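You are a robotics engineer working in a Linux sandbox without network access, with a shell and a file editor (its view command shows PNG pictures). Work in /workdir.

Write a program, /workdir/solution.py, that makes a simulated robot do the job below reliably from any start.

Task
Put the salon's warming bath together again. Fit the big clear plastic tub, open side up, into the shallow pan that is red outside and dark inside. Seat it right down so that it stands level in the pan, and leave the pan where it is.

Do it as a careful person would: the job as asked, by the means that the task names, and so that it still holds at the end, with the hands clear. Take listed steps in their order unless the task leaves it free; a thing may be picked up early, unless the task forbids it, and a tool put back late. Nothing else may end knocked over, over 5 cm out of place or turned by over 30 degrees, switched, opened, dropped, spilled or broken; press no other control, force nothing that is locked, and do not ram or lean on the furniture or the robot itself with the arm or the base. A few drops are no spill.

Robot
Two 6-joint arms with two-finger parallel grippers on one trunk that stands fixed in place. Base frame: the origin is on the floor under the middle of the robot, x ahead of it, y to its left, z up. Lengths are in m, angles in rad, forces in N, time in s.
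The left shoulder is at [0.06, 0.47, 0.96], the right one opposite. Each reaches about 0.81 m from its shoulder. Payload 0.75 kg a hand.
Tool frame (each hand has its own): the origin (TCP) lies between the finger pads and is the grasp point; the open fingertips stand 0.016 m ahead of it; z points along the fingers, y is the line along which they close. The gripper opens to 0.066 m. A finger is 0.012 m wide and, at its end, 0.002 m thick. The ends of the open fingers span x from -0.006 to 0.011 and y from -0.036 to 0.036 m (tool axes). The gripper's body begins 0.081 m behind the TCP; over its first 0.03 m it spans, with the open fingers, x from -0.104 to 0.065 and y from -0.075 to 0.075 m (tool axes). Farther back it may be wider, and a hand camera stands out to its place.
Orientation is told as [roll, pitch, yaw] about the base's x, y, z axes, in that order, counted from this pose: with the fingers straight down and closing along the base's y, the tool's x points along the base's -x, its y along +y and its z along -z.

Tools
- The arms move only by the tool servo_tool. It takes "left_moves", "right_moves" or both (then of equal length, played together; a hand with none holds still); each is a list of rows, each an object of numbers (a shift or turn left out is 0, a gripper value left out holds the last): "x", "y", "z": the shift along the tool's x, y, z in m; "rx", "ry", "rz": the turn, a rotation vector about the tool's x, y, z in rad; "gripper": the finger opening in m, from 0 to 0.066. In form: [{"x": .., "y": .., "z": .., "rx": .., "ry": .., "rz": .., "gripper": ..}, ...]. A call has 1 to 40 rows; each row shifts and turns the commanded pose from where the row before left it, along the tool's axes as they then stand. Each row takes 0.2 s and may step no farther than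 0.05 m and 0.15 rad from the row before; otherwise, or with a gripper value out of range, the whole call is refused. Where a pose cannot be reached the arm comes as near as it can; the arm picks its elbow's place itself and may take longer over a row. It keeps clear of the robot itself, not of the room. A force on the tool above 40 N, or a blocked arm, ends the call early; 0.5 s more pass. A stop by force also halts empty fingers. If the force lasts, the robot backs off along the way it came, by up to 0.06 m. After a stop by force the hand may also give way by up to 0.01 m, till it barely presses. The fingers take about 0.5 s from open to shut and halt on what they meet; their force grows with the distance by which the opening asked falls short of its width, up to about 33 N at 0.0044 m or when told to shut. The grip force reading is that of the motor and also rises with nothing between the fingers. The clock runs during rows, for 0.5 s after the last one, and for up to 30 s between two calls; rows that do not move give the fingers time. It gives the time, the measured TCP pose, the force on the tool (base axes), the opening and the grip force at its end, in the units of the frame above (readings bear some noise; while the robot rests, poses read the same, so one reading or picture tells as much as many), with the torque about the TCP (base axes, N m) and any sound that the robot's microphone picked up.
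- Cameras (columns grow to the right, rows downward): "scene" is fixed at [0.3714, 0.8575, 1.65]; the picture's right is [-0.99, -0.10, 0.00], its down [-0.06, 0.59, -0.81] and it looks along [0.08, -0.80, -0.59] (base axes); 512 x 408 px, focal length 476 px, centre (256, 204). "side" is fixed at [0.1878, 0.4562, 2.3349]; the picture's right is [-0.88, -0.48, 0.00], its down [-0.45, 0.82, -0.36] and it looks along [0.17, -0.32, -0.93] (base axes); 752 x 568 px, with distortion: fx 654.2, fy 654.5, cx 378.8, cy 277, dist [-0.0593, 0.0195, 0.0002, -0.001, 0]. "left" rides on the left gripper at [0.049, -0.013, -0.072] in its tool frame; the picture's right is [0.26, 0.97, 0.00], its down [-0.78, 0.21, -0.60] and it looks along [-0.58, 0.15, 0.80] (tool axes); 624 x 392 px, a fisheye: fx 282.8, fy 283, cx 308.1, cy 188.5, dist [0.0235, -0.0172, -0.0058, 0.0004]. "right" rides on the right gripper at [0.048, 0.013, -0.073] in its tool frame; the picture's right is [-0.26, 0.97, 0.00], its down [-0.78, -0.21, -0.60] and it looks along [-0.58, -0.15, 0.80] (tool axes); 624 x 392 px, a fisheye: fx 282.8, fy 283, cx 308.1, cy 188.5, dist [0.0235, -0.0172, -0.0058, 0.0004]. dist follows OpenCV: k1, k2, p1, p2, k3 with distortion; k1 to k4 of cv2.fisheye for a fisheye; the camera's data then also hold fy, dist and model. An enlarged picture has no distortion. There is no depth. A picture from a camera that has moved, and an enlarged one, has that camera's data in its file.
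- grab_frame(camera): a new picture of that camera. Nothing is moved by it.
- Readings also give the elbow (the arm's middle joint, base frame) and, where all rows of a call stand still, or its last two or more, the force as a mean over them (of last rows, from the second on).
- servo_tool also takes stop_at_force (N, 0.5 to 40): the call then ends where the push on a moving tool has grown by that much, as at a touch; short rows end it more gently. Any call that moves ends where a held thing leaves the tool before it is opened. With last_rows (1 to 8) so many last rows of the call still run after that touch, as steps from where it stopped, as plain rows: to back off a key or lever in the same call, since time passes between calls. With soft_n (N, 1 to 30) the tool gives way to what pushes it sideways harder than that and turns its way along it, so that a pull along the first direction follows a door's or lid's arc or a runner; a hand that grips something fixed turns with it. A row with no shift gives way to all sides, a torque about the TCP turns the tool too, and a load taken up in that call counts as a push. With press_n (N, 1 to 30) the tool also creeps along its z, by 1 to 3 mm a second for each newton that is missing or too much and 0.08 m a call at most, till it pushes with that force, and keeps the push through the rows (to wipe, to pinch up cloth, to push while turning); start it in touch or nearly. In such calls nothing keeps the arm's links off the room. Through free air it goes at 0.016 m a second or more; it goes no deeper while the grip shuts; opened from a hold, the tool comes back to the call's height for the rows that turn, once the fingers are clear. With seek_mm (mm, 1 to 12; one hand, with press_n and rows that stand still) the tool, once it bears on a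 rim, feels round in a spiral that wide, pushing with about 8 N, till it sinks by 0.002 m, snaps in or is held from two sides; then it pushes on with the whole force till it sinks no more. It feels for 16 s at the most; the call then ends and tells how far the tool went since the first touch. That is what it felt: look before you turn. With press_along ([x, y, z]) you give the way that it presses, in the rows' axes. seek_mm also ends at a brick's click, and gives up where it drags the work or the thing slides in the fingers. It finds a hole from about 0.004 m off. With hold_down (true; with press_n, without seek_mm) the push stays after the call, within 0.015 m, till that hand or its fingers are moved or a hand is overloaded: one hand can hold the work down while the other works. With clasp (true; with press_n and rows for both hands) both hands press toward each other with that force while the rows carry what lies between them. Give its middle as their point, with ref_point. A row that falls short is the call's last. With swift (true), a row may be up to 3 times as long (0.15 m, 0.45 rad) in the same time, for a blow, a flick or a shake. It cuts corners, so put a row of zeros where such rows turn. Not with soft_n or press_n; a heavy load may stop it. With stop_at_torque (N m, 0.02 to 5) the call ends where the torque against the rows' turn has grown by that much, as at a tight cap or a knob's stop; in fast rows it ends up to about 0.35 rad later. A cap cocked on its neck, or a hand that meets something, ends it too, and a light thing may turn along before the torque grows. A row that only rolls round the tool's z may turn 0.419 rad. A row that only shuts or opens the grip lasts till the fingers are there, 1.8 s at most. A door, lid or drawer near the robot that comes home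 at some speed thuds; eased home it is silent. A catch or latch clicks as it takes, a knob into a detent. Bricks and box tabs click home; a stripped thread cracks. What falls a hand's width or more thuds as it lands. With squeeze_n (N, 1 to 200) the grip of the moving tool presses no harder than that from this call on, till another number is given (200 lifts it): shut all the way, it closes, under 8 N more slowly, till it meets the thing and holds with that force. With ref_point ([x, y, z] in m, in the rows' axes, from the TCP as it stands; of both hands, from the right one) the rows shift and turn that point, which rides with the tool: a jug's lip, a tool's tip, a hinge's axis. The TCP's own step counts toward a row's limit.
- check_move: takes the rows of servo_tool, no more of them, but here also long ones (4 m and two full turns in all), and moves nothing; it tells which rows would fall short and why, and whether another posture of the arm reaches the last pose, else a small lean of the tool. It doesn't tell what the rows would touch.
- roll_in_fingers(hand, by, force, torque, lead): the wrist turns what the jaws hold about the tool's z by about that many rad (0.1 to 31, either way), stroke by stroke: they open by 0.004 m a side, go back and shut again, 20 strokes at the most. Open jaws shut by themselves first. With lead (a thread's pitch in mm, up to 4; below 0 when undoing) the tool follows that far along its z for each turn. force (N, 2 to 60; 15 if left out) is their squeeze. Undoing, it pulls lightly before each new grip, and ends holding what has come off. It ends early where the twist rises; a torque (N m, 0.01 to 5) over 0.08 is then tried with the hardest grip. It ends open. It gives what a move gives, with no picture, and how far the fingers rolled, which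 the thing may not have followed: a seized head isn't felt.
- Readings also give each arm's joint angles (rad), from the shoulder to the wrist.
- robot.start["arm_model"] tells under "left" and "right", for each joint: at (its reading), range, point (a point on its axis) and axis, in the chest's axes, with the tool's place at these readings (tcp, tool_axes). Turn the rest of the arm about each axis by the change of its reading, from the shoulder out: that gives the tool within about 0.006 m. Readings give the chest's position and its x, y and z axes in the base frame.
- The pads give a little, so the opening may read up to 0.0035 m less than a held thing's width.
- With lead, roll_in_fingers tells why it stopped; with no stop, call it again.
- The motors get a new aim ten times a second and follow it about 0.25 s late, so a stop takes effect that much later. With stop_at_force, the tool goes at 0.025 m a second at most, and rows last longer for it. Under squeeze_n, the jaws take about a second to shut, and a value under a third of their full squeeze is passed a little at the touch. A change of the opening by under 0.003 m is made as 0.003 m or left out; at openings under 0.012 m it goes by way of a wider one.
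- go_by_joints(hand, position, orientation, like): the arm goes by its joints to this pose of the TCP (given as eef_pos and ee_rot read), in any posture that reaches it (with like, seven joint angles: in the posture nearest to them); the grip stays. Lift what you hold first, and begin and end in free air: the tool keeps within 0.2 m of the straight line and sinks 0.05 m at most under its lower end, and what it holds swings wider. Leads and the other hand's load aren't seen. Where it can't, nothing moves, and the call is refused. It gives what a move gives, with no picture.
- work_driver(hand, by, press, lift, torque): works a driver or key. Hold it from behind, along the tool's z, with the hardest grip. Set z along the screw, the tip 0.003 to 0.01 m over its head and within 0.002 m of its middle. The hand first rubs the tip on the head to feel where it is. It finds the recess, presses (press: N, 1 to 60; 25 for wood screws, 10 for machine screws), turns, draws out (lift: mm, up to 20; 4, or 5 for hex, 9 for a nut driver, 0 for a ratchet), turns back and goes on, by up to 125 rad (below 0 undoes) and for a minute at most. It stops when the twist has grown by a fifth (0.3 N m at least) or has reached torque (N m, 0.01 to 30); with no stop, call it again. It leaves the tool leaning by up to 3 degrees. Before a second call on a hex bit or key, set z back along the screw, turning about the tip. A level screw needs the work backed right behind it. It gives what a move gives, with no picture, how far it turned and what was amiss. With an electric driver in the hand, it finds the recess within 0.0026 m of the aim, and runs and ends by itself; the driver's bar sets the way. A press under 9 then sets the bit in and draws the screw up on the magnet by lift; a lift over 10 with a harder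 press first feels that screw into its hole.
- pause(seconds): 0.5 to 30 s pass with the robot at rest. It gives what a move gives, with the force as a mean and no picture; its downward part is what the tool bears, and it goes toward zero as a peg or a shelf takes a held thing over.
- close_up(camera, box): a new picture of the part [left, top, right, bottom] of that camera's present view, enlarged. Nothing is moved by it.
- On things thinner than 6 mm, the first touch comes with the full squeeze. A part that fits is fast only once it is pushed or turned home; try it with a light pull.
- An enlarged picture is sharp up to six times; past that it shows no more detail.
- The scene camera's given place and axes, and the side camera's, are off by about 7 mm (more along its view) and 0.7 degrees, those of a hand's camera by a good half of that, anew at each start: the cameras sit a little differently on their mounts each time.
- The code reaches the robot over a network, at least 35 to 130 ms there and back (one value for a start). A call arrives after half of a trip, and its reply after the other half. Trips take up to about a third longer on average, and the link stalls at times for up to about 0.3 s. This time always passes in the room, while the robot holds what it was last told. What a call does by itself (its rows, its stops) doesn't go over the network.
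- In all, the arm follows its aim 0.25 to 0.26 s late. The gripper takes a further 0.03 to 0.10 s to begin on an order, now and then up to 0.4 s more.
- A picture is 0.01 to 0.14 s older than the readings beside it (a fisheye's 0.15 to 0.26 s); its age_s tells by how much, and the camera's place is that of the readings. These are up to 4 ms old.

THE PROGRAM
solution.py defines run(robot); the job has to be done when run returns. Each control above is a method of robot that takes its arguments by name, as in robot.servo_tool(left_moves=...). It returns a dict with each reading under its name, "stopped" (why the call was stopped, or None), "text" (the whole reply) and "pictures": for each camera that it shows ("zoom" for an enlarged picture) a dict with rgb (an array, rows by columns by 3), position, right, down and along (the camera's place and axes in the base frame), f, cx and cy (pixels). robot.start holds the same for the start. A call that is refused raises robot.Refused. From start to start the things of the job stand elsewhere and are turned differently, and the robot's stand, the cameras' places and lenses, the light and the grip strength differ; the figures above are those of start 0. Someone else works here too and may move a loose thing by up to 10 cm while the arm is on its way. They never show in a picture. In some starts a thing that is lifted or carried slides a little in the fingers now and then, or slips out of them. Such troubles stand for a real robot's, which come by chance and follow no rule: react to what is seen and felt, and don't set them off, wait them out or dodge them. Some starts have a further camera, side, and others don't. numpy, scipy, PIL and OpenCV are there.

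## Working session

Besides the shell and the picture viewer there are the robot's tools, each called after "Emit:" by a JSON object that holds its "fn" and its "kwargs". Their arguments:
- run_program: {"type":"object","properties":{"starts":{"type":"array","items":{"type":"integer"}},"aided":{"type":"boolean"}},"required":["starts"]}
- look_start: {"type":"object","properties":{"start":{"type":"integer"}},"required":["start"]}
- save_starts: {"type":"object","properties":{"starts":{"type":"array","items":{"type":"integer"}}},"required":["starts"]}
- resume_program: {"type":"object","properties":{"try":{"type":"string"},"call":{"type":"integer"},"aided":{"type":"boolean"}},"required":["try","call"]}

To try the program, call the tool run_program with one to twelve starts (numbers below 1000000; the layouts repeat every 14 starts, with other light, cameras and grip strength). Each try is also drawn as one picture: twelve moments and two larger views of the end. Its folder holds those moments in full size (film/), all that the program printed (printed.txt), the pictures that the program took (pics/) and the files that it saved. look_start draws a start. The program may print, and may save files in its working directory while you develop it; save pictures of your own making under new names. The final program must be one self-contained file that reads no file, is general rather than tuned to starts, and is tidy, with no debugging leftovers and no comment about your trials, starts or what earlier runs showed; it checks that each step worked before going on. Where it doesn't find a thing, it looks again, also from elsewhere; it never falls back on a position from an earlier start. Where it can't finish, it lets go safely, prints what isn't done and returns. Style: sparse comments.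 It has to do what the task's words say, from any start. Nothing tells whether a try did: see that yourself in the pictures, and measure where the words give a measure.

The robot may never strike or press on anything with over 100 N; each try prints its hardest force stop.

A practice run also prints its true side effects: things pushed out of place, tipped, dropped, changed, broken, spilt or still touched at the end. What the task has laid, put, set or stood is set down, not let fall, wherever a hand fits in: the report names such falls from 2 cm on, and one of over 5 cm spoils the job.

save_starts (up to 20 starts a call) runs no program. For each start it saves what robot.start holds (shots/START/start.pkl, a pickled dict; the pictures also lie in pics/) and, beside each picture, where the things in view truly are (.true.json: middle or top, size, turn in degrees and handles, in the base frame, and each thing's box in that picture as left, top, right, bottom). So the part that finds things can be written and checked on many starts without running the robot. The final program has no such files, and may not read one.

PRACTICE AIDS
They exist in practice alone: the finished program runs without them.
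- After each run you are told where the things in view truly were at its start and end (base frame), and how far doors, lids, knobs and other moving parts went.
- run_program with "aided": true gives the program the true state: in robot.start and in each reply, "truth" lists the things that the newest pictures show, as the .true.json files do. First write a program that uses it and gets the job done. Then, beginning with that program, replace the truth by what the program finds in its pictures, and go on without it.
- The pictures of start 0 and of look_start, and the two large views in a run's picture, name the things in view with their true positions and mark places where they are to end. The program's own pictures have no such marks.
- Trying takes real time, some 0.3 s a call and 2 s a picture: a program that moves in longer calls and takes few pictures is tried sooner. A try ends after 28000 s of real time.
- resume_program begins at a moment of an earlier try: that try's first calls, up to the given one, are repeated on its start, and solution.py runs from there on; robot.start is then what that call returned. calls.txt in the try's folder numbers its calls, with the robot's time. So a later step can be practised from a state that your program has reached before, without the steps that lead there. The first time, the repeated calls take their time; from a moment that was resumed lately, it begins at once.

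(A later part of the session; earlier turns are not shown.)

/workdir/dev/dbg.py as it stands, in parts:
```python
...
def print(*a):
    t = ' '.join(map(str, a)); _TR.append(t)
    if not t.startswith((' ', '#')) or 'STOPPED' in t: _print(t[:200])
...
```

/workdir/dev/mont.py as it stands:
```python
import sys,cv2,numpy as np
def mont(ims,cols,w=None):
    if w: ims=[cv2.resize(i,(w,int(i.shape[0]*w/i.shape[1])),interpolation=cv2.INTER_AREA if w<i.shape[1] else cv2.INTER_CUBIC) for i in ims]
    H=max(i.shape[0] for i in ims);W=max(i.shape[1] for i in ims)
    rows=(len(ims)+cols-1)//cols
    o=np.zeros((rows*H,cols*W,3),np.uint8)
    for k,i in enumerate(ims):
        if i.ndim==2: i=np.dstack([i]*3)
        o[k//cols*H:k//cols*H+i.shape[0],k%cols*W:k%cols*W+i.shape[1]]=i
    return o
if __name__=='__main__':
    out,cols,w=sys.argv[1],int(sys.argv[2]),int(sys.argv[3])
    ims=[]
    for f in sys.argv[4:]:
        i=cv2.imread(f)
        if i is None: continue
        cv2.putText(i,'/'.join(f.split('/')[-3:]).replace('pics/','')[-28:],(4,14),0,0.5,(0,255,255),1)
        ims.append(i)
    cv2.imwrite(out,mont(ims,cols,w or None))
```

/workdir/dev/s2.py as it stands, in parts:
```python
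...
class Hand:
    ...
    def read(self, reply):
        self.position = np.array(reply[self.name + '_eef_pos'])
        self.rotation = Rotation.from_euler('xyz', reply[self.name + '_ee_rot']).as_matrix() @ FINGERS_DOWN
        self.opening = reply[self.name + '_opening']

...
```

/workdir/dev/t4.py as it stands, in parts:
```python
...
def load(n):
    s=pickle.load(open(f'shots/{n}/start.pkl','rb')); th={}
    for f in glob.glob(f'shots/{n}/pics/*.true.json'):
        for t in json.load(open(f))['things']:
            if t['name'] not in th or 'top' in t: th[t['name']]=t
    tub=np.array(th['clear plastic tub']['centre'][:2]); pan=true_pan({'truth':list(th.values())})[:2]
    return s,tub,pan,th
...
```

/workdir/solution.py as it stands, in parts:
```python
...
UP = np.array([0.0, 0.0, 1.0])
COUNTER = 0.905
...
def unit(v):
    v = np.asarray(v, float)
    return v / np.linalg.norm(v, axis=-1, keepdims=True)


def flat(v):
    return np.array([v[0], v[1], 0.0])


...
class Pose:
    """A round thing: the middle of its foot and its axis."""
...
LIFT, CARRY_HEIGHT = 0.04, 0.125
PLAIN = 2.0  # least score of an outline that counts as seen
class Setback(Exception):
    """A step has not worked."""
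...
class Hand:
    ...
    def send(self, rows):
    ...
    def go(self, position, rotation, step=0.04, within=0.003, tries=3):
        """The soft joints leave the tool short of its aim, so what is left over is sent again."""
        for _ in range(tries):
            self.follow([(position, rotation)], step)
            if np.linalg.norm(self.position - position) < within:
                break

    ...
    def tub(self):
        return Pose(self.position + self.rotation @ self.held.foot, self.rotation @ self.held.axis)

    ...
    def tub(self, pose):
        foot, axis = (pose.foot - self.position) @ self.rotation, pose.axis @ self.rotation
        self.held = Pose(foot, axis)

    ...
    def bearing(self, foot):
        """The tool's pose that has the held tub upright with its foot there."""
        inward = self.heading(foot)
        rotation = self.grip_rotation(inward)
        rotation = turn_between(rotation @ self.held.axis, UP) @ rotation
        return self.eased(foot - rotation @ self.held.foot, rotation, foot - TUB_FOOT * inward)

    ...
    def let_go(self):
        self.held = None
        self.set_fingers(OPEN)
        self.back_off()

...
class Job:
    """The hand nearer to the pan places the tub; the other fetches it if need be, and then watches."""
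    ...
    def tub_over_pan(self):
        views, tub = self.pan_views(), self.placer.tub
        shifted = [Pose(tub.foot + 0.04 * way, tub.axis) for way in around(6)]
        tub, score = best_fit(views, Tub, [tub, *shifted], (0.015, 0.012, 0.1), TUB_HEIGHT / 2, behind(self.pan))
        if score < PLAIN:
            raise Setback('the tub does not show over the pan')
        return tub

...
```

```bash
cd /workdir; grep "best Pan right" runs/009*/trace.txt | cut -c1-150 | awk 'NR%4==1'; cat dev/v1.py; cat runs/009_start112/trace.txt | cut -c1-200
```

```text
runs/009_start106/trace.txt:   #55 best Pan right 1.3 at [ 721. -163.  950.] d [ 2. -5.  1.] axis [ 2.4 -1.4] 
runs/009_start108/trace.txt:   #38 best Pan right 1.2 at [ 720. -164.  940.] d [-1.  1. -8.] axis [ 2.5 -0.2] 
runs/009_start108/trace.txt:   #63 best Pan right 2.1 at [ 719. -163.  942.] d [ 1. -7. -7.] axis [ 3.  -0.3] 
runs/009_start112/trace.txt:   #53 best Pan right 2.0 at [ 734. -217.  954.] d [24.  1.  5.] axis [-2.3  2.8] 
runs/009_start113/trace.txt:   #35 best Pan right 2.4 at [ 348. -682.  962.] d [12.  9. 13.] axis [-2.7 -2.1] 
runs/009_start114/trace.txt:   #57 best Pan right 2.2 at [ 679. -172.  957.] d [-8. -2.  8.] axis [ 1.4 -4.9] 
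runs/009_start115/trace.txt:   #54 best Pan right 2.3 at [ 739. -206.  959.] d [ -2. -28.  10.] axis [ 0.4 -3. ] 
runs/009_start117/trace.txt:   #61 best Pan right 2.3 at [ 719. -210.  966.] d [12. -8. 17.] axis [-0.9 -2.3] 
runs/009_start118/trace.txt:   #74 best Pan right 2.2 at [ 720. -154.  955.] d [4. 3. 6.] axis [-1.3  1.4] 
runs/009_start119/trace.txt:   #60 best Pan right 2.2 at [ 721. -168.  947.] d [-7. -9. -2.] axis [0.4 3.2] 
runs/009_start120/trace.txt:   #73 best Pan right 2.1 at [ 721. -159.  954.] d [ -9. -19.   6.] axis [ 1.4 -2.2] 
runs/009_start98/trace.txt:   #60 best Pan right 2.0 at [ 735. -210.  955.] d [13. -0.  7.] axis [-3.2  3.6] 
import sys,pickle; sys.path.insert(0,'dev')
from sol import *
from mont import mont
from base import truth, tool_of
def draw(view, pose, shape, im=None, col=(0,255,0)):
    im = view.picture['rgb'][..., ::-1].copy() if im is None else im
    for p in view.pixels(pose.world(shape.outline(pose.local(view.eye))[0]))[:, ::3].reshape(-1, 2):
        cv2.circle(im, (int(p[0] * 16), int(p[1] * 16)), 16, col, -1, cv2.LINE_AA, 4)
    return im
def log(d): return pickle.load(open(f'runs/{d}/log.pkl','rb'))
def view_of(e):
    k,a,o=e; return View(list(o['pictures'].values())[0],a['camera'])
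def blue(v):
    t=blueness(blur(v.rgb,1.2)); return np.dstack([np.clip(128+(t-np.median(t[v.rgb.mean(2)>0.6]))*1500,0,255).astype(np.uint8)]*3)
if __name__=='__main__':
    ims=[]
    for a in sys.argv[1:]:
        d,n=a.split(':'); e=log(d)[int(n)]; v=view_of(e); c=np.array(truth(e[2],'clear plastic tub')['centre'])
        p,h=fit([v],Tub,Pose(c-UP*0.0615),(0.012,0.008,0.07),tool_of(v.picture,v.camera)[0],reach=0.025); print(a,h,p.at(.0615)-c,p.axis)
        ims+=[v.picture['rgb'][...,::-1],draw(v,p,Tub,blue(v))]
    cv2.imwrite('view/a.png',mont(ims,2))
side dropped
   #None search Pan 8.5 [ 0.717 -0.212  0.905] 
   #None search Tub 4.6 [0.376 0.299 0.905] TRUE [381. 288. 966.] tilt 0 foot 0.905
#None pick  
      go left [0.24  0.373 1.11 ] err [0. 0. 1.] [-1. -0.  0.] tilt 25 open 0.0661 F [4.3, -6.2, 9.4] el 2.1
   #2 fit Tub left 3.3 at [378. 303. 962.] d [ 2.  4. -5.] axis [-1.  -3.5] TRUE [381. 288. 966.] tilt 0 foot 0.905
      go left [0.257 0.358 1.061] err [ 0.  0. -1.] [0. 0. 0.] tilt 24 open 0.0661 F [0.9, 0.0, 5.3] el 2.232
   #5 fit Tub left 4.2 at [381. 298. 965.] d [ 2. -5.  3.] axis [-1.8 -4.1] TRUE [381. 288. 966.] tilt 0 foot 0.905
      go left [0.286 0.344 1.002] err [-1. -2. -0.] [-0.  0. -0.] tilt 25 open 0.0661 F [-0.8, -2.8, 8.1] el 2.361
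   #7 fit Tub left 3.3 at [379. 291. 965.] d [-2. -8. -1.] axis [-1.9 -3.5] TRUE [381. 288. 966.] tilt 0 foot 0.905
      go left [0.288 0.35  1.041] err [-0.  0. -0.] [ 0.  0. -0.] tilt 25 open 0.007 F [0.2, -3.2, -10.0] el 2.246
   #11 fit Tub left 2.8 at [ 376.  300. 1008.] d [-6. -3.  3.] axis [-0.1  2.7] TRUE [ 381.  296. 1010.] tilt 6 foot 0.937
#11 hand_over  
      go left [0.256 0.237 1.041] err [-1. -1.  1.] [ 0.  0. -0.] tilt 24 open 0.007 F [-8.9, 7.6, -6.9] el 2.114
   #14 fit Tub left 2.5 at [ 314.  156. 1006.] d [-3. -2. -1.] axis [-0.6 -0.3] TRUE [ 319.  152. 1010.] tilt 3 foot 0.941
      go right [0.254 0.012 1.148] err [-0.  0. -1.] [-0. -0. -0.] tilt 25 open 0.0661 F [0.2, 0.7, 0.2] el 0.901
   #16 fit Tub right 3.8 at [ 331.  158. 1010.] d [17.  2.  4.] axis [-2.7  2.3] TRUE [ 320.  151. 1011.] tilt 3 foot 0.943
      go right [0.273 0.039 1.11 ] err [ 0. -0. -0.] [-0. -0.  0.] tilt 24 open 0.0661 F [-8.3, -22.7, -11.2] el 0.822
   #19 fit Tub right 3.4 at [ 328.  157. 1012.] d [-3. -1.  2.] axis [-2.9  2.9] TRUE [ 320.  151. 1012.] tilt 3 foot 0.944
      go right [0.284 0.063 1.05 ] err [ 0. -0. -4.] [-1.  0. -0.] tilt 23 open 0.0661 F [-3.8, -7.7, -3.5] el 0.901
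   #23 fit Tub right 2.5 at [ 323.  157. 1012.] d [-5. -0.  1.] axis [-1.5  1.9] TRUE [ 321.  150. 1012.] tilt 3 foot 0.944
#24 let_go left 
      go left [0.226 0.267 1.145] err [ 2. -1. -7.] [ 1.  1. -0.] tilt 23 open 0.0661 F [0.9, 0.0, -9.3] el 1.861
      go left [0.38 0.47 1.21] err [-3.  3.  3.] [-1. -0. -0.] tilt 12 open 0.0661 F [-12.7, -1.2, -16.6] el 1.225
   #28 fit Tub right 2.4 at [ 327.  155. 1017.] d [-3. -2.  6.] axis [-2.2 -0.4] TRUE [ 323.  150. 1012.] tilt 1 foot 0.948
#28 carry  
      go right [0.284 0.052 1.116] err [ 0. -0. -1.] [-0.  0.  0.] tilt 29 open 0.0038 F [0.1, 1.2, -8.6] el 0.852
      go right [ 0.595 -0.259  1.092] err [ 2. -0.  5.] [ 0. -1. -0.] tilt 28 open 0.0038 F [4.1, 0.4, 7.1] el 0.834
#32 lower  
      go left [0.397 0.301 1.255] err [ 1.  2. -4.] [1. 1. 1.] tilt 38 open 0.0661 F [-11.5, 4.0, -13.1] el 1.23
   #37 best Pan scene 3.9 at [ 709. -218.  960.] d [-8. -6. 11.] axis [ 0.6 -0.2] 
   #37 best Pan left 4.4 at [ 716. -182.  914.] d [ -1.  30. -35.] axis [ 1.5 -4.1] 
   #37 best Pan right 1.5 at [ 733. -216.  953.] d [16. -4.  5.] axis [-1.5  3.3] 
   #37 best Tub scene+left 3.8 at [ 676. -228. 1073.] d [-18.  -7.  -7.] axis [-3.2 -3.8] TRUE [ 692. -220. 1073.] tilt 5 foot 0.999
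      go right [ 0.629 -0.247  1.025] err [ 1. -0. -2.] [-0.  0. -0.] tilt 26 open 0.0035 F [-8.8, -4.1, -2.0] el 0.792
   #42 best Pan scene 3.0 at [ 710. -217.  958.] d [ 1.  1. 10.] axis [ 0.6 -0.3] 
   #42 best Pan left 3.7 at [ 710. -218.  944.] d [ 0. -0. -5.] axis [ 0.1 -0.1] 
   #42 best Pan right 1.3 at [ 729. -210.  952.] d [20.  7.  3.] axis [-1.9  3.2] 
   #42 best Tub scene+left 4.5 at [ 710. -219.  996.] d [ 2. -0. -0.] axis [-1.8 -0.7] TRUE [ 725. -211.  995.] tilt 2 foot 0.93
      go right [ 0.631 -0.245  0.999] err [1. 1. 3.] [ 0. -0. -0.] tilt 24 open 0.0038 F [-14.1, -6.8, -3.2] el 0.796
   #47 best Pan scene 2.9 at [ 709. -218.  959.] d [-1. -1. 11.] axis [ 0.7 -0. ] 
   #47 best Pan left 3.8 at [ 709. -215.  948.] d [-1.  2. -0.] axis [-0.3  0.1] 
   #47 best Pan right 1.1 at [ 729. -209.  950.] d [18.  8.  1.] axis [-2.4  2.9] 
   #47 best Tub scene+left 3.5 at [ 710. -214.  970.] d [-2.  3. -2.] axis [-0.7  1.4] TRUE [ 726. -209.  971.] tilt 0 foot 0.909
#47 let_go right 
      go right [ 0.587 -0.253  1.098] err [-1.  0.  1.] [-0. -0.  0.] tilt 24 open 0.0658 F [-4.5, -2.2, -10.3] el 0.698
   #53 best Pan scene 3.5 at [ 710. -217.  959.] d [ 1.  1. 10.] axis [ 0.7 -0.1] 
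   #53 best Pan left 3.8 at [ 708. -216.  949.] d [-2.  1.  0.] axis [ 0.2 -0. ] 
   #53 best Pan right 2.0 at [ 734. -217.  954.] d [24.  1.  5.] axis [-2.3  2.8] 
   #53 best Tub scene+left+right 5.0 at [ 711. -216.  971.] d [1. 1. 0.] axis [-0.5 -0.5] TRUE [ 726. -209.  970.] tilt 0 foot 0.909
      go left [0.38 0.47 1.21] err [-0. -3.  0.] [-0.  0. -1.] tilt 11 open 0.0661 F [-13.0, -1.3, -16.2] el 1.229
      go right [ 0.38 -0.47  1.21] err [-3. -3.  3.] [ 1. -1.  0.] tilt 13 open 0.0658 F [8.7, 0.9, 4.9] el 1.244
The tub stands level in the pan.
```

```bash
cd /workdir; cat dev/mk.sh; python - <<'E'
import pickle,glob
for d in sorted(glob.glob('runs/008*')+glob.glob('runs/009*')):
    L=pickle.load(open(d+'/log.pkl','rb')); s=L[0][2]
    tr=open(d+'/trace.txt').read()
    t={x['name']:x for x in s['truth']}
    pan=[x for n,x in t.items() if 'pan' in n][0]
    print(d, s['pictures']['scene']['position'][0], list(s['pictures']), t['clear plastic tub']['centre'][:2], pan['centre'][:2], 'handover' if 'hand_over' in tr else '', 'SB' if 'Setback' in tr else '')
E
```

```text
cd /workdir; cat dev/s1.py dev/s2.py > dev/sol.py; cat dev/sol.py dev/dbg.py > solution.pyTraceback (most recent call last):
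  File "<stdin>", line 4, in <module>
FileNotFoundError: [Errno 2] No such file or directory: 'runs/008_start100/trace.txt'
```

View /workdir/runs/009_start112/film.png

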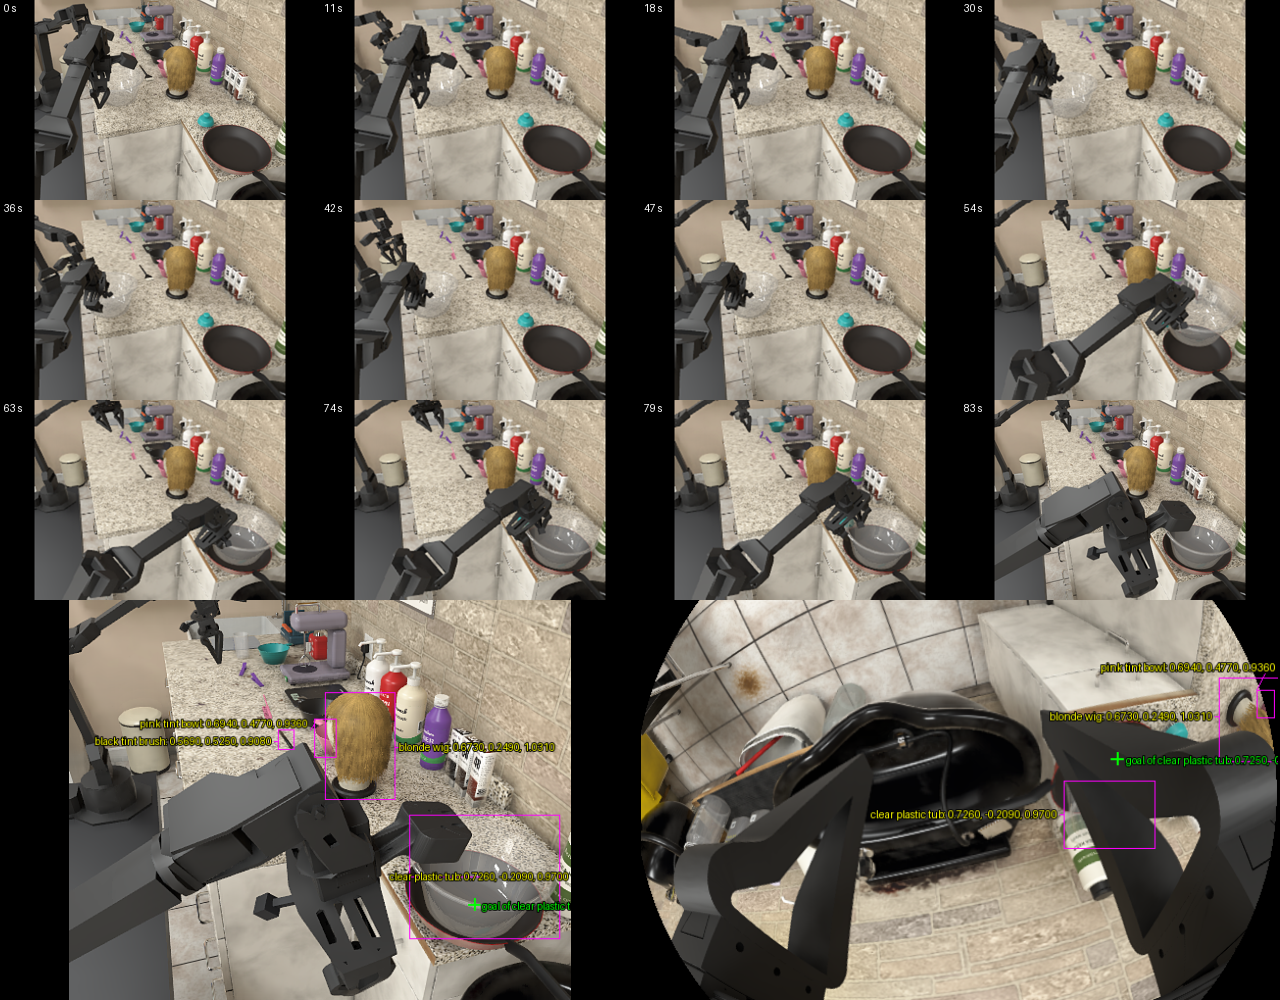

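```bash
cd /workdir; python - <<'E'
import pickle,glob,os
for d in sorted(glob.glob('runs/008*')+glob.glob('runs/009*')):
    L=pickle.load(open(d+'/log.pkl','rb')); s=L[0][2]
    tr=open(d+'/printed.txt').read()
    t={x['name']:x for x in s['truth']}
    pan=[x for n,x in t.items() if 'pan' in n]
    both=len({k for e in L[1:] if e[0]=='servo_tool' for k,v in e[1].items() if any(r.get('gripper')==0.0 for r in v)})
    print(d, s['pictures']['scene']['position'][0], len(s['pictures']), t['clear plastic tub']['centre'][:2], pan[0]['centre'][:2] if pan else None, 'handover' if both==2 else '', 'SB' if 'Setback' in tr else '')
E
```

```text
Traceback (most recent call last):
  File "<stdin>", line 8, in <module>
KeyError: 'centre'
```

```bash
cd /workdir; python - <<'E'
import pickle,glob,os
for d in sorted(glob.glob('runs/008*')+glob.glob('runs/009*')):
    L=pickle.load(open(d+'/log.pkl','rb')); s=L[0][2]
    tr=open(d+'/printed.txt').read()
    t={x['name']:x for x in s['truth']}
    pan=[x for n,x in t.items() if 'pan' in n]
    both=len({k for e in L[1:] if e[0]=='servo_tool' for k,v in e[1].items() if any(r.get('gripper')==0.0 for r in v)})
    print(d, s['pictures']['scene']['position'][0], len(s['pictures']), t['clear plastic tub']['centre'][:2], [(p.get('centre') or p.get('top') or list(p.values())[1])[:2] for p in pan], 'handover' if both==2 else '', 'SB' if 'Setback' in tr else '')
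E
```

```text
runs/008_start100 0.4801 4 [0.381, 0.283] [[0.689, -0.18]] handover 
runs/008_start103 0.4504 4 [0.392, 0.251] [[0.725, -0.21]] handover 
runs/008_start104 0.2717 4 [0.349, 0.2] [[0.725, -0.16]] handover 
runs/008_start105 0.5341 4 [0.37, 0.327] [[0.725, -0.16]] handover 
runs/008_start106 0.3056 4 [0.39, 0.297] [[0.725, -0.16]] handover 
runs/008_start107 0.2082 4 [0.37, 0.284] [[0.725, -0.16]] handover 
runs/008_start108 0.531 4 [0.381, 0.288] [[0.725, -0.16]] handover 
runs/008_start109 0.3124 4 [0.381, 0.366] [[0.725, -0.16]] handover 
runs/008_start110 0.5225 4 [0.381, 0.257] [[0.725, -0.26]] handover 
runs/008_start111 0.1475 4 [0.392, 0.311] [[0.699, -0.173]] handover 
runs/008_start98 0.3642 4 [0.381, 0.288] [[0.725, -0.21]] handover 
runs/008_start99 -0.5489 4 [0.43, -0.171] [[0.274, -0.654]]  
runs/009_start106 0.3056 4 [0.39, 0.297] [[0.725, -0.16]] handover SB
runs/009_start108 0.531 4 [0.381, 0.288] [[0.725, -0.16]] handover 
runs/009_start112 0.2597 4 [0.381, 0.288] [[0.725, -0.21]] handover 
runs/009_start113 -0.8127 4 [0.43, -0.171] [[0.273, -0.654]]  
runs/009_start114 0.4767 4 [0.381, 0.283] [[0.689, -0.18]] handover 
runs/009_start115 0.5953 4 [0.424, 0.296] [[0.744, -0.213]] handover 
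runs/009_start117 0.4006 4 [0.392, 0.251] [[0.725, -0.21]] handover 
runs/009_start118 0.3387 4 [0.349, 0.2] [[0.725, -0.16]] handover SB
runs/009_start119 0.5078 4 [0.37, 0.327] [[0.725, -0.16]] handover 
runs/009_start120 0.5131 4 [0.39, 0.297] [[0.725, -0.16]] handover SB
runs/009_start98 0.3642 4 [0.381, 0.288] [[0.725, -0.21]] handover 
```

```bash
cd /workdir; cat > dev/fault.py <<'E'


# ---- injected faults (development only) ----
FAULTS = {0.4801: 'lift', 0.4504: 'carry_end', 0.2717: 'overpan', 0.5341: 'lean', 0.3056: 'panmoved', 0.2082: 'giveup',
          0.531: 'handfail', 0.3124: 'survey', -0.5489: 'survey', 0.5225: 'lean2', 0.1475: 'afterpass', -0.8127: 'carry_mid'}
_run2 = run
def run(robot):
    global search
    fault = FAULTS.get(round(robot.start['pictures']['scene']['position'][0], 4))
    print('fault', fault)
    state = {'n': 0}
    def once():
        state['n'] += 1
        return state['n'] == 1
    def drop(hand):
        print('INJECTED drop')
        hand.send([{'gripper': 0.04}, {}, {}, {}, {'gripper': 0.0}, {}, {}])
    if fault == 'lift':
        f = Job.check_hold
        def g(self, hand):
            if once(): drop(hand)
            f(self, hand)
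        Job.check_hold = g
    if fault == 'afterpass':
        f = Job.carry
        def g(self):
            if once(): drop(self.placer)
            f(self)
        Job.carry = g
    if fault in ('carry_end', 'carry_mid'):
        f = Job.carry
        def g(self):
            if once():
                hand = self.placer; start = hand.tub.foot
                hand.go(*hand.bearing(flat(start) + (COUNTER + CARRY_HEIGHT) * UP), step=0.015)
                self.at_pan = True
                d = 0.09 if fault == 'carry_end' else 0.3
                end = self.seat + d * unit(flat(start - self.seat))
                hand.go(*hand.bearing(flat(end) + (COUNTER + CARRY_HEIGHT) * UP), step=0.03)
                drop(hand)
            f(self)
        Job.carry = g
    if fault == 'overpan':
        f = Job.lower
        def g(self):
            if once(): drop(self.placer)
            f(self)
        Job.lower = g
    if fault in ('lean', 'lean2'):
        f = Job.lower
        def g(self):
            if once():
                hand = self.placer
                hand.tub = self.tub_over_pan()
                way = unit(flat(self.seat - hand.shoulder))
                way = np.cross(way, UP) if fault == 'lean' else -way
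                hand.go(*hand.bearing(self.seat + 0.05 * way + 0.043 * UP), step=0.008)
                print('INJECTED lean'); hand.let_go(); return
            f(self)
        Job.lower = g
    if fault == 'panmoved':
        f = search
        def search(views, shape, allowed):
            p, h = f(views, shape, allowed)
            if shape is Pan and once(): p = Pose(p.foot + [-0.03, -0.09, 0])
            return p, h
    if fault == 'survey':
        f = search
        def search(views, shape, allowed):
            state[shape] = state.get(shape, 0) + 1
            p, h = f([v for v in views if v.on_hand] if shape is Pan else views, shape, allowed)
            return (p, h) if state[shape] > 1 else (None, 0)
    if fault == 'giveup':
        def g(self): raise Setback('injected')
        Job.tub_over_pan = g
    if fault == 'handfail':
        f = Job.sight_rim
        def g(self, hand, tub, spread, least=PLAIN):
            if hand is self.placer and least < PLAIN and once(): raise Setback('injected')
            return f(self, hand, tub, spread, least)
        Job.sight_rim = g
    _run2(robot)
E
sh dev/mk.sh; cat dev/fault.py >> solution.py; python -c "import solution"
```

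```text
(no output)
```

Emit:
{"fn": "run_program", "kwargs": {"starts": [100,103,104,105,106,107,108,109,99,110,111,113], "aided": true}}

```text
start 100: the program ran to its end; ended at 108 s after 76 calls; force stops 0; side effects: none; picture: runs/010_start100/film.png
truly, at the start (base frame, m): clear plastic tub middle [0.381, 0.283, 0.966], turned -115.0 degrees; red pan top [0.689, -0.18, 0.909], turned 172.0 degrees; blonde wig middle [0.673, 0.299, 1.031], turned -105.0 degrees
truly, at the end (base frame, m): clear plastic tub middle [0.692, -0.177, 0.97], turned -167.0 degrees; red pan top [0.689, -0.18, 0.909], turned 172.0 degrees; black tint brush middle [0.569, 0.575, 0.908], turned -86.0 degrees; blonde wig middle [0.673, 0.299, 1.031], turned -105.0 degrees; pink tint bowl middle [0.694, 0.527, 0.936], turned 110.0 degrees
truly, parts that move: top perm drawer slides from 0 (shut) to 352 (open) mm: 0 at the start, 0 to 0 on the way, 0 at the end; second perm drawer slides from 0 (shut) to 352 (open) mm: 0 at the start, 0 to 0 on the way, 0 at the end; sea kelp wash flip cap turns from 0 (shut) to 130 (open) degrees: -0 at the start, -0 to -0 on the way, -0 at the end; white cabinet drawer slides from 0 (shut) to 240 (open) mm: 0 at the start, 0 to 0 on the way, 0 at the end
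fault lift
side dropped
Setback: the tub is no longer where it was
INJECTED drop
The tub stands level in the pan.

start 103: the program ran to its end; ended at 76 s after 50 calls; force stops 0; side effects: none; picture: runs/010_start103/film.png
truly, at the start (base frame, m): clear plastic tub middle [0.392, 0.251, 0.966], turned 162.0 degrees; red pan top [0.725, -0.21, 0.909], turned -92.0 degrees; blonde wig middle [0.673, 0.249, 1.031], turned -105.0 degrees
truly, at the end (base frame, m): clear plastic tub middle [0.713, -0.199, 0.97], turned 58.0 degrees; red pan top [0.725, -0.21, 0.909], turned -92.0 degrees; black tint brush middle [0.569, 0.525, 0.908], turned -86.0 degrees; blonde wig middle [0.673, 0.249, 1.031], turned -105.0 degrees; pink tint bowl middle [0.694, 0.477, 0.936], turned 110.0 degrees
truly, parts that move: top perm drawer slides from 0 (shut) to 352 (open) mm: 0 at the start, 0 to 0 on the way, 0 at the end; sea kelp wash flip cap turns from 0 (shut) to 130 (open) degrees: -0 at the start, -0 to -0 on the way, -0 at the end; white cabinet drawer slides from 0 (shut) to 240 (open) mm: 0 at the start, 0 to 0 on the way, 0 at the end
fault carry_end
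INJECTED drop
Setback: the tub has slipped out of the fingers
The tub stands level in the pan.

start 104: the program ran to its end; ended at 72 s after 45 calls; force stops 0; side effects: none; picture: runs/010_start104/film.png
truly, at the start (base frame, m): clear plastic tub middle [0.349, 0.2, 0.966], turned 179.0 degrees; red pan top [0.725, -0.16, 0.909], turned -92.0 degrees
truly, at the end (base frame, m): clear plastic tub middle [0.718, -0.173, 0.97], turned 147.0 degrees; red pan top [0.725, -0.16, 0.909], turned -92.0 degrees; black tint brush middle [0.569, 0.575, 0.908], turned -86.0 degrees; blonde wig middle [0.673, 0.299, 1.031], turned -105.0 degrees; pink tint bowl middle [0.694, 0.527, 0.936], turned 110.0 degrees
truly, parts that move: top perm drawer slides from 0 (shut) to 352 (open) mm: 0 at the start, 0 to 0 on the way, 0 at the end; sea kelp wash flip cap turns from 0 (shut) to 130 (open) degrees: -0 at the start, -0 to -0 on the way, -0 at the end; white cabinet drawer slides from 0 (shut) to 240 (open) mm: 0 at the start, 0 to 0 on the way, 0 at the end
fault overpan
side dropped
INJECTED drop
Setback: the tub has slipped out of the fingers
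The tub stands level in the pan.

start 105: the program ran to its end; ended at 76 s after 53 calls; force stops 0; side effects: none; picture: runs/010_start105/film.png
truly, at the start (base frame, m): clear plastic tub middle [0.37, 0.327, 0.966], turned -101.0 degrees; red pan top [0.725, -0.16, 0.909], turned -92.0 degrees; blonde wig middle [0.673, 0.299, 1.031], turned -105.0 degrees
truly, at the end (base frame, m): clear plastic tub middle [0.732, -0.166, 0.97], turned -162.0 degrees; red pan top [0.725, -0.16, 0.909], turned -92.0 degrees; black tint brush middle [0.569, 0.575, 0.908], turned -86.0 degrees; blonde wig middle [0.673, 0.299, 1.031], turned -105.0 degrees; pink tint bowl middle [0.694, 0.527, 0.936], turned 110.0 degrees
truly, parts that move: top perm drawer slides from 0 (shut) to 352 (open) mm: 0 at the start, 0 to 0 on the way, 0 at the end; sea kelp wash flip cap turns from 0 (shut) to 130 (open) degrees: -0 at the start, -0 to -0 on the way, -0 at the end; white cabinet drawer slides from 0 (shut) to 240 (open) mm: 0 at the start, 0 to 0 on the way, 0 at the end
fault lean
side dropped
INJECTED lean
The tub stands level in the pan.

start 106: the program ran to its end; ended at 105 s after 73 calls; force stops 0; side effects: none; picture: runs/010_start106/film.png
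truly, at the start (base frame, m): clear plastic tub middle [0.39, 0.297, 0.966], turned 160.0 degrees; red pan top [0.725, -0.16, 0.909], turned -92.0 degrees
truly, at the end (base frame, m): clear plastic tub middle [0.725, -0.162, 0.97], turned 100.0 degrees; red pan top [0.725, -0.16, 0.909], turned -92.0 degrees; black tint brush middle [0.569, 0.575, 0.908], turned -86.0 degrees; blonde wig middle [0.673, 0.299, 1.031], turned -105.0 degrees; pink tint bowl middle [0.694, 0.527, 0.936], turned 110.0 degrees
truly, parts that move: top perm drawer slides from 0 (shut) to 352 (open) mm: 0 at the start, 0 to 0 on the way, 0 at the end; sea kelp wash flip cap turns from 0 (shut) to 130 (open) degrees: -0 at the start, -0 to -0 on the way, -0 at the end; white cabinet drawer slides from 0 (shut) to 240 (open) mm: 0 at the start, 0 to 0 on the way, 0 at the end
fault panmoved
The tub stands level in the pan.

start 107: the program ran to its end; ended at 106 s after 75 calls; force stops 0; side effects: none; picture: runs/010_start107/film.png
truly, at the start (base frame, m): clear plastic tub middle [0.37, 0.284, 0.966], turned 170.0 degrees; red pan top [0.725, -0.16, 0.909], turned -92.0 degrees
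truly, at the end (base frame, m): clear plastic tub middle [0.731, -0.171, 0.97], turned 111.0 degrees; red pan top [0.725, -0.16, 0.909], turned -92.0 degrees; black tint brush middle [0.569, 0.575, 0.908], turned -86.0 degrees; blonde wig middle [0.673, 0.299, 1.031], turned -105.0 degrees; pink tint bowl middle [0.694, 0.527, 0.936], turned 110.0 degrees
truly, parts that move: top perm drawer slides from 0 (shut) to 352 (open) mm: 0 at the start, 0 to 0 on the way, 0 at the end; sea kelp wash flip cap turns from 0 (shut) to 130 (open) degrees: -0 at the start, -0 to -0 on the way, -0 at the end; white cabinet drawer slides from 0 (shut) to 240 (open) mm: 0 at the start, 0 to 0 on the way, 0 at the end
fault giveup
Setback: injected
Setback: injected
Setback: injected
Setback: injected
Setback: injected
Setback: injected
Setback: injected
Setback: injected
Setback: injected
Setback: injected
Setback: injected
Setback: injected
Setback: injected
Setback: injected
Not done, the tub is not seen seated in the pan: injected

start 108: the program ran to its end; ended at 106 s after 71 calls; force stops 0; side effects: none; picture: runs/010_start108/film.png
truly, at the start (base frame, m): clear plastic tub middle [0.381, 0.288, 0.966], turned -66.0 degrees; red pan top [0.725, -0.16, 0.909], turned -92.0 degrees
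truly, at the end (base frame, m): clear plastic tub middle [0.729, -0.161, 0.97], turned -132.0 degrees; red pan top [0.725, -0.16, 0.909], turned -92.0 degrees; black tint brush middle [0.569, 0.575, 0.908], turned -86.0 degrees; blonde wig middle [0.673, 0.299, 1.031], turned -105.0 degrees; pink tint bowl middle [0.694, 0.527, 0.936], turned 110.0 degrees
truly, parts that move: top perm drawer slides from 0 (shut) to 352 (open) mm: 0 at the start, 0 to 0 on the way, 0 at the end; sea kelp wash flip cap turns from 0 (shut) to 130 (open) degrees: -0 at the start, -0 to -0 on the way, -0 at the end; white cabinet drawer slides from 0 (shut) to 240 (open) mm: 0 at the start, 0 to 0 on the way, 0 at the end
fault handfail
Setback: injected
The tub stands level in the pan.

start 109: the program ran to its end; ended at 98 s after 68 calls; force stops 0; side effects: none; picture: runs/010_start109/film.png
truly, at the start (base frame, m): clear plastic tub middle [0.381, 0.366, 0.966], turned -78.0 degrees; red pan top [0.725, -0.16, 0.909], turned -92.0 degrees; blonde wig middle [0.673, 0.299, 1.031], turned -105.0 degrees; top perm drawer middle [0.436, 0.312, 0.757], slid to 0.0 (shut 0.0, open 0.352)
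truly, at the end (base frame, m): clear plastic tub middle [0.726, -0.161, 0.97], turned -167.0 degrees; red pan top [0.725, -0.16, 0.909], turned -92.0 degrees; black tint brush middle [0.569, 0.575, 0.908], turned -86.0 degrees; blonde wig middle [0.673, 0.299, 1.031], turned -105.0 degrees; pink tint bowl middle [0.694, 0.527, 0.936], turned 110.0 degrees
truly, parts that move: top perm drawer slides from 0 (shut) to 352 (open) mm: 0 at the start, 0 to 0 on the way, 0 at the end; foil drawer slides from 0 (shut) to 352 (open) mm: 0 at the start, 0 to 0 on the way, 0 at the end; sea kelp wash flip cap turns from 0 (shut) to 130 (open) degrees: -0 at the start, -0 to -0 on the way, -0 at the end; white cabinet drawer slides from 0 (shut) to 240 (open) mm: 0 at the start, 0 to 0 on the way, 0 at the end
fault survey
The tub stands level in the pan.

start 99: the program ran to its end; ended at 87 s after 64 calls; force stops 0; side effects: none; picture: runs/010_start99/film.png
truly, at the start (base frame, m): clear plastic tub middle [0.43, -0.171, 0.966], turned 43.0 degrees; red pan top [0.347, -0.68, 0.909], turned 160.0 degrees; scalp brush middle [0.516, -0.544, 0.934], turned -135.0 degrees; blonde wig middle [0.688, -0.335, 1.031], turned -150.0 degrees; red pan middle [0.274, -0.654, 0.944], turned 160.0 degrees
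truly, at the end (base frame, m): clear plastic tub middle [0.347, -0.681, 0.97], turned -23.0 degrees; red pan top [0.347, -0.68, 0.909], turned 160.0 degrees; scalp brush middle [0.516, -0.544, 0.934], turned -135.0 degrees; red pan middle [0.274, -0.654, 0.944], turned 160.0 degrees; blonde wig middle [0.688, -0.335, 1.031], turned -150.0 degrees; sea kelp wash flip cap middle [0.492, -0.857, 1.117], turned to -0.0 degrees (shut 0.0, open 130.0)
truly, parts that move: sea kelp wash flip cap turns from 0 (shut) to 130 (open) degrees: -0 at the start, -0 to -0 on the way, -0 at the end; white cabinet drawer slides from 0 (shut) to 240 (open) mm: 0 at the start, 0 to 0 on the way, 0 at the end; top perm drawer slides from 0 (shut) to 352 (open) mm: 0 at the start, 0 to 0 on the way, 0 at the end
fault survey
side dropped
Setback: the tub is no longer where it was
The tub stands level in the pan.

start 110: the program ran to its end; ended at 364 s after 283 calls; force stops 0; side effects: none; picture: runs/010_start110/film.png
truly, at the start (base frame, m): clear plastic tub middle [0.381, 0.257, 0.966], turned 102.0 degrees; red pan top [0.725, -0.26, 0.909], turned -92.0 degrees; blonde wig middle [0.673, 0.199, 1.031], turned -105.0 degrees
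truly, at the end (base frame, m): clear plastic tub middle [0.683, -0.275, 0.994], turned 51.0 degrees; red pan top [0.725, -0.26, 0.909], turned -92.0 degrees; black tint brush middle [0.569, 0.475, 0.908], turned -86.0 degrees; pink tint bowl middle [0.694, 0.427, 0.936], turned 110.0 degrees; blonde wig middle [0.673, 0.199, 1.031], turned -105.0 degrees; black tint bowl middle [0.694, 0.617, 0.936], turned 110.0 degrees; pink tail comb middle [0.56, 0.785, 0.907], turned -95.0 degrees
truly, parts that move: top perm drawer slides from 0 (shut) to 352 (open) mm: 0 at the start, 0 to 0 on the way, 0 at the end; sea kelp wash flip cap turns from 0 (shut) to 130 (open) degrees: -0 at the start, -0 to -0 on the way, -0 at the end; white cabinet drawer slides from 0 (shut) to 240 (open) mm: 0 at the start, 0 to 0 on the way, 0 at the end
fault lean2
side dropped
INJECTED lean
Setback: the tub is no longer where it was
Setback: the fingers do not get to the rim
Setback: the fingers do not get to the rim
Setback: the fingers do not get to the rim
Setback: the fingers do not get to the rim
Setback: the fingers do not get to the rim
Setback: the fingers do not get to the rim
Setback: the fingers do not get to the rim
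Setback: the fingers do not get to the rim
Setback: the fingers do not get to the rim
Setback: the fingers do not get to the rim
Setback: the fingers do not get to the rim
Setback: the fingers do not get to the rim
Not done, the tub is not seen seated in the pan: the fingers do not get to the rim

start 111: the program ran to its end; ended at 93 s after 69 calls; force stops 0; side effects: none; picture: runs/010_start111/film.png
truly, at the start (base frame, m): clear plastic tub middle [0.392, 0.311, 0.966], turned 101.0 degrees; red pan top [0.699, -0.173, 0.909], turned -92.0 degrees
truly, at the end (base frame, m): clear plastic tub middle [0.702, -0.178, 0.97], turned 21.0 degrees; red pan top [0.699, -0.173, 0.909], turned -92.0 degrees; black tint brush middle [0.569, 0.575, 0.908], turned -86.0 degrees; blonde wig middle [0.673, 0.299, 1.031], turned -105.0 degrees; pink tint bowl middle [0.694, 0.527, 0.936], turned 110.0 degrees
truly, parts that move: top perm drawer slides from 0 (shut) to 352 (open) mm: 0 at the start, 0 to 0 on the way, 0 at the end; foil drawer slides from 0 (shut) to 352 (open) mm: 0 at the start, 0 to 0 on the way, 0 at the end; sea kelp wash flip cap turns from 0 (shut) to 130 (open) degrees: -0 at the start, -0 to -0 on the way, -0 at the end; white cabinet drawer slides from 0 (shut) to 240 (open) mm: 0 at the start, 0 to 0 on the way, 0 at the end
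fault afterpass
side dropped
INJECTED drop
The tub stands level in the pan.

start 113: the program ran to its end; ended at 655 s after 438 calls; force stops 0; side effects: clear tub tipped; clear tub on the floor; picture: runs/010_start113/film.png
truly, at the start (base frame, m): clear plastic tub middle [0.43, -0.171, 0.966], turned 43.0 degrees; red pan top [0.346, -0.68, 0.909], turned 160.0 degrees; scalp brush middle [0.516, -0.544, 0.934], turned -135.0 degrees; blonde wig middle [0.687, -0.335, 1.031], turned -150.0 degrees; red pan middle [0.273, -0.654, 0.944], turned 160.0 degrees
truly, at the end (base frame, m): clear plastic tub middle [0.113, -0.53, 0.061], turned -156.0 degrees; red pan top [0.346, -0.68, 0.909], turned 160.0 degrees; scalp brush middle [0.516, -0.544, 0.934], turned -135.0 degrees; red pan middle [0.274, -0.654, 0.944], turned 160.0 degrees; blonde wig middle [0.687, -0.335, 1.031], turned -150.0 degrees; sea kelp wash flip cap middle [0.492, -0.857, 1.117], turned to -0.0 degrees (shut 0.0, open 130.0); sea kelp wash bottle middle [0.493, -0.858, 1.008], turned -120.0 degrees
truly, parts that move: top perm drawer slides from 0 (shut) to 352 (open) mm: 0 at the start, 0 to 0 on the way, 0 at the end; white cabinet drawer slides from 0 (shut) to 240 (open) mm: 0 at the start, 0 to 0 on the way, 0 at the end; sea kelp wash flip cap turns from 0 (shut) to 130 (open) degrees: -0 at the start, -0 to -0 on the way, -0 at the end
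fault carry_mid
side dropped
INJECTED drop
Setback: the tub has slipped out of the fingers
Setback: the tub is nowhere to be seen
Setback: the tub is nowhere to be seen
Setback: the tub is nowhere to be seen
Setback: the tub is nowhere to be seen
Setback: the tub is nowhere to be seen
Setback: the tub is nowhere to be seen
Setback: the tub is nowhere to be seen
Setback: the tub is nowhere to be seen
Setback: the tub is nowhere to be seen
Setback: the tub is nowhere to be seen
Setback: the tub is nowhere to be seen
Setback: the tub is nowhere to be seen
Setback: the tub is nowhere to be seen
Setback: the tub is nowhere to be seen
Not done, the tub is not seen seated in the pan: the tub is nowhere to be seen
```

```bash
cd /workdir; grep -A28 "INJECTED" runs/010_start110/trace.txt | cut -c1-190; echo; grep -B3 -A12 "INJECTED" runs/010_start113/trace.txt | cut -c1-190; echo; grep -B1 -A12 "INJECTED" runs/010_start100/trace.txt | cut -c1-190
```

```text
INJECTED lean
#44 let_go right 
      go right [ 0.539 -0.329  1.143] err [-0. -1. -8.] [-0.  1.  0.] tilt 21 open 0.066 F [-3.3, -0.2, -11.3] el 0.983
   #49 best Pan scene 3.4 at [ 723. -264.  956.] d [-1. -0.  7.] axis [0.2 0.2] 
   #49 best Pan left 3.2 at [ 722. -262.  943.] d [-2.  2. -5.] axis [0.4 0. ] 
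   #49 best Pan right 0.8 at [ 715. -254.  944.] d [-9.  9. -5.] axis [ 1.7 -0.7] 
   #49 best Tub scene+left 3.6 at [ 682. -280.  990.] d [-41. -15.  20.] axis [20.7  9.1] TRUE [ 683. -275.  994.] tilt 24 foot 0.87
#49 pick  
      go right [ 0.596 -0.296  1.182] err [-45. -25. -12.] [  9. -13.   0.] tilt 17 open 0.066 F [2.3, 0.1, 4.1] el 0.258
   #53 fit Tub right 1.7 at [ 687. -263.  979.] d [  5.  16. -11.] axis [24.   8.3] TRUE [ 683. -275.  994.] tilt 24 foot 0.87
Setback: the tub is no longer where it was
      go left [0.38 0.47 1.21] err [ 1. -2. -2.] [-0. -0. -1.] tilt 12 open 0.0658 F [-11.6, 0.0, -14.2] el 1.241
      go right [ 0.38 -0.47  1.21] err [ 5.  1. -4.] [-0.  1. -0.] tilt 11 open 0.066 F [16.2, 0.9, 13.5] el 1.218
      go left [0.391 0.29  1.256] err [-0.  3. -2.] [0. 1. 1.] tilt 40 open 0.0658 F [-9.7, 3.6, -12.4] el 1.25
   #60 best Pan scene 3.4 at [ 723. -264.  956.] d [-0. -0.  8.] axis [0.2 0.4] 
   #60 best Pan left 3.1 at [ 698. -257.  958.] d [-25.   8.   9.] axis [2.3 1. ] 
   #60 best Pan right 2.0 at [ 718. -252.  937.] d [ -5.  12. -12.] axis [ 1.9 -0.5] 
   #60 best Tub scene+left 3.4 at [ 681. -279.  990.] d [-41. -15.  19.] axis [20.1  9. ] TRUE [ 683. -275.  994.] tilt 24 foot 0.87
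#60 pick  
      go right [ 0.594 -0.297  1.181] err [-97. -77.  13.] [  7.  -4. -47.] tilt 7 open 0.066 F [6.5, 1.3, 7.2] el 0.321
   #64 fit Tub right 2.4 at [ 685. -270.  982.] d [ 4. 10. -8.] axis [23.8  7.8] TRUE [ 683. -275.  994.] tilt 24 foot 0.87
      go right [ 0.611 -0.293  1.178] err [-109.  -77.    7.] [  3.  -7. -45.] tilt 6 open 0.066 F [9.9, 1.7, 6.1] el 0.276
   #68 fit Tub right 2.3 at [ 686. -271.  985.] d [ 1. -1.  3.] axis [23.6  7.5] TRUE [ 683. -275.  994.] tilt 24 foot 0.87
      go right [ 0.611 -0.295  1.181] err [-109.  -72.    9.] [  3.  -7. -43.] tilt 7 open 0.066 F [-10.8, -2.5, -7.4] el 0.265
   #72 fit Tub right 2.9 at [ 687. -271.  982.] d [ 1.  1. -3.] axis [23.9  6.5] TRUE [ 683. -275.  994.] tilt 24 foot 0.87
Setback: the fingers do not get to the rim
      go left [0.38 0.47 1.21] err [ 1. -2. -2.] [-1. -0. -1.] tilt 12 open 0.0658 F [-11.8, -0.5, -14.9] el 1.239
      go right [ 0.38 -0.47  1.21] err [ 3. -1. -6.] [-0.  1.  1.] tilt 10 open 0.066 F [15.4, 2.1, 14.9] el 1.239
      go left [0.391 0.29  1.256] err [-1.  3. -3.] [1. 0. 1.] tilt 40 open 0.0658 F [-10.3, 4.2, -12.0] el 1.257

   #12 fit Tub right 2.0 at [ 437. -174. 1024.] d [ 3. -2.  4.] axis [ 0.7 -2.6] TRUE [ 434. -169. 1011.] tilt 2 foot 0.942
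      go right [ 0.351 -0.233  1.123] err [-2.  0.  1.] [-0. -0.  0.] tilt 24 open 0.007 F [-8.6, -9.5, -11.4] el 1.644
      go right [ 0.293 -0.413  1.123] err [ 0. -1. -0.] [ 0. -0.  0.] tilt 24 open 0.007 F [10.0, 4.6, 5.7] el 1.983
INJECTED drop
Setback: the tub has slipped out of the fingers
      go left [0.38 0.47 1.21] err [-3. -1. -2.] [0. 0. 0.] tilt 11 open 0.0661 F [-13.7, 2.2, -14.1] el 1.244
      go right [ 0.38 -0.47  1.21] err [-6. -3.  2.] [ 0. -1.  0.] tilt 12 open 0.0 F [-11.8, 1.4, -15.2] el 1.251
      go left [0.316 0.09  1.261] err [ 1.  3. -4.] [ 1. -0.  1.] tilt 43 open 0.0661 F [-11.9, 14.0, -17.5] el 0.953
   #23 best Pan scene 5.2 at [ 338. -691.  946.] d [-6. -2. -2.] axis [ 0.5 -0.2] 
   #23 best Pan left 5.0 at [ 329. -660.  944.] d [-15.  29.  -5.] axis [ 2.3 -1.2] 
   #23 best Pan right 3.8 at [ 340. -665.  946.] d [-4. 24. -3.] axis [-0.4 -3. ] 
   #23 best Tub scene+left+right 1.2 at [ 338. -642.  979.] d [-0. 49.  9.] axis [ 1.  -2.8] TRUE [ 113. -530.   61.] tilt 180 foot 0.0
   #26 search Tub 1.8 [ 0.26  -1.136  0.905] TRUE [ 113. -530.   61.] tilt 180 foot 0.0
      go left [0.361 0.36  1.21 ] err [ 7. -6. -3.] [-1.  0. -1.] tilt 11 open 0.0661 F [12.8, -5.6, 13.8] el 1.215
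      go right [ 0.361 -0.36   1.21 ] err [-1. -2.  2.] [ 0.  0. -0.] tilt 11 open 0.0 F [-8.3, -3.9, -9.2] el 1.222
   #31 search Tub 0.0 None TRUE [ 113. -530.   61.] tilt 180 foot 0.0

      go left [0.339 0.318 1.042] err [ 2. -0. -1.] [-0.  0.  0.] tilt 24 open 0.0051 F [0.5, -1.3, -11.0] el 2.087
INJECTED drop
   #24 fit Tub left 1.7 at [427. 269. 998.] d [ -6.   3. -14.] axis [2.7 0.9] TRUE [432. 252. 974.] tilt 7 foot 0.893
#24 hand_over  
      go left [0.291 0.216 1.051] err [ 0. -1.  3.] [-0. -1. -0.] tilt 28 open 0.009 F [-8.0, 10.1, -2.1] el 2.023
   #27 fit Tub left 1.8 at [ 362.  149. 1000.] d [  3.   9. -11.] axis [ 0.3 -5.6] TRUE [359. 132. 976.] tilt 9 foot 0.895
      go right [ 0.295 -0.004  1.129] err [-1.  1. -1.] [-0. -0.  0.] tilt 30 open 0.0659 F [-9.2, -16.7, -12.6] el 1.11
   #30 fit Tub right 2.4 at [348. 122. 995.] d [-14. -27.  -5.] axis [ 7.  -4.9] TRUE [359. 131. 976.] tilt 9 foot 0.894
      go right [ 0.299 -0.031  1.132] err [-0.  0. -1.] [-0.  0.  0.] tilt 28 open 0.0659 F [12.8, 18.3, 9.5] el 1.122
   #33 fit Tub right 2.1 at [348. 123. 998.] d [0. 1. 3.] axis [ 7.8 -6.7] TRUE [359. 131. 976.] tilt 9 foot 0.894
      go right [ 0.304 -0.009  1.088] err [ 1. -2. -1.] [-0. -0. -0.] tilt 29 open 0.0659 F [-7.4, -11.2, -6.1] el 1.236
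   #36 fit Tub right 2.5 at [356. 118. 996.] d [ 8. -5. -2.] axis [ 8.5 -7.5] TRUE [359. 130. 976.] tilt 9 foot 0.894
      go right [0.315 0.019 1.026] err [-1.  0. -2.] [-0.  0.  0.] tilt 30 open 0.0659 F [-3.0, -3.3, 1.2] el 1.29
   #40 fit Tub right 2.4 at [366. 117. 990.] d [10. -1. -6.] axis [ 8.1 -8.9] TRUE [359. 130. 976.] tilt 9 foot 0.894
```

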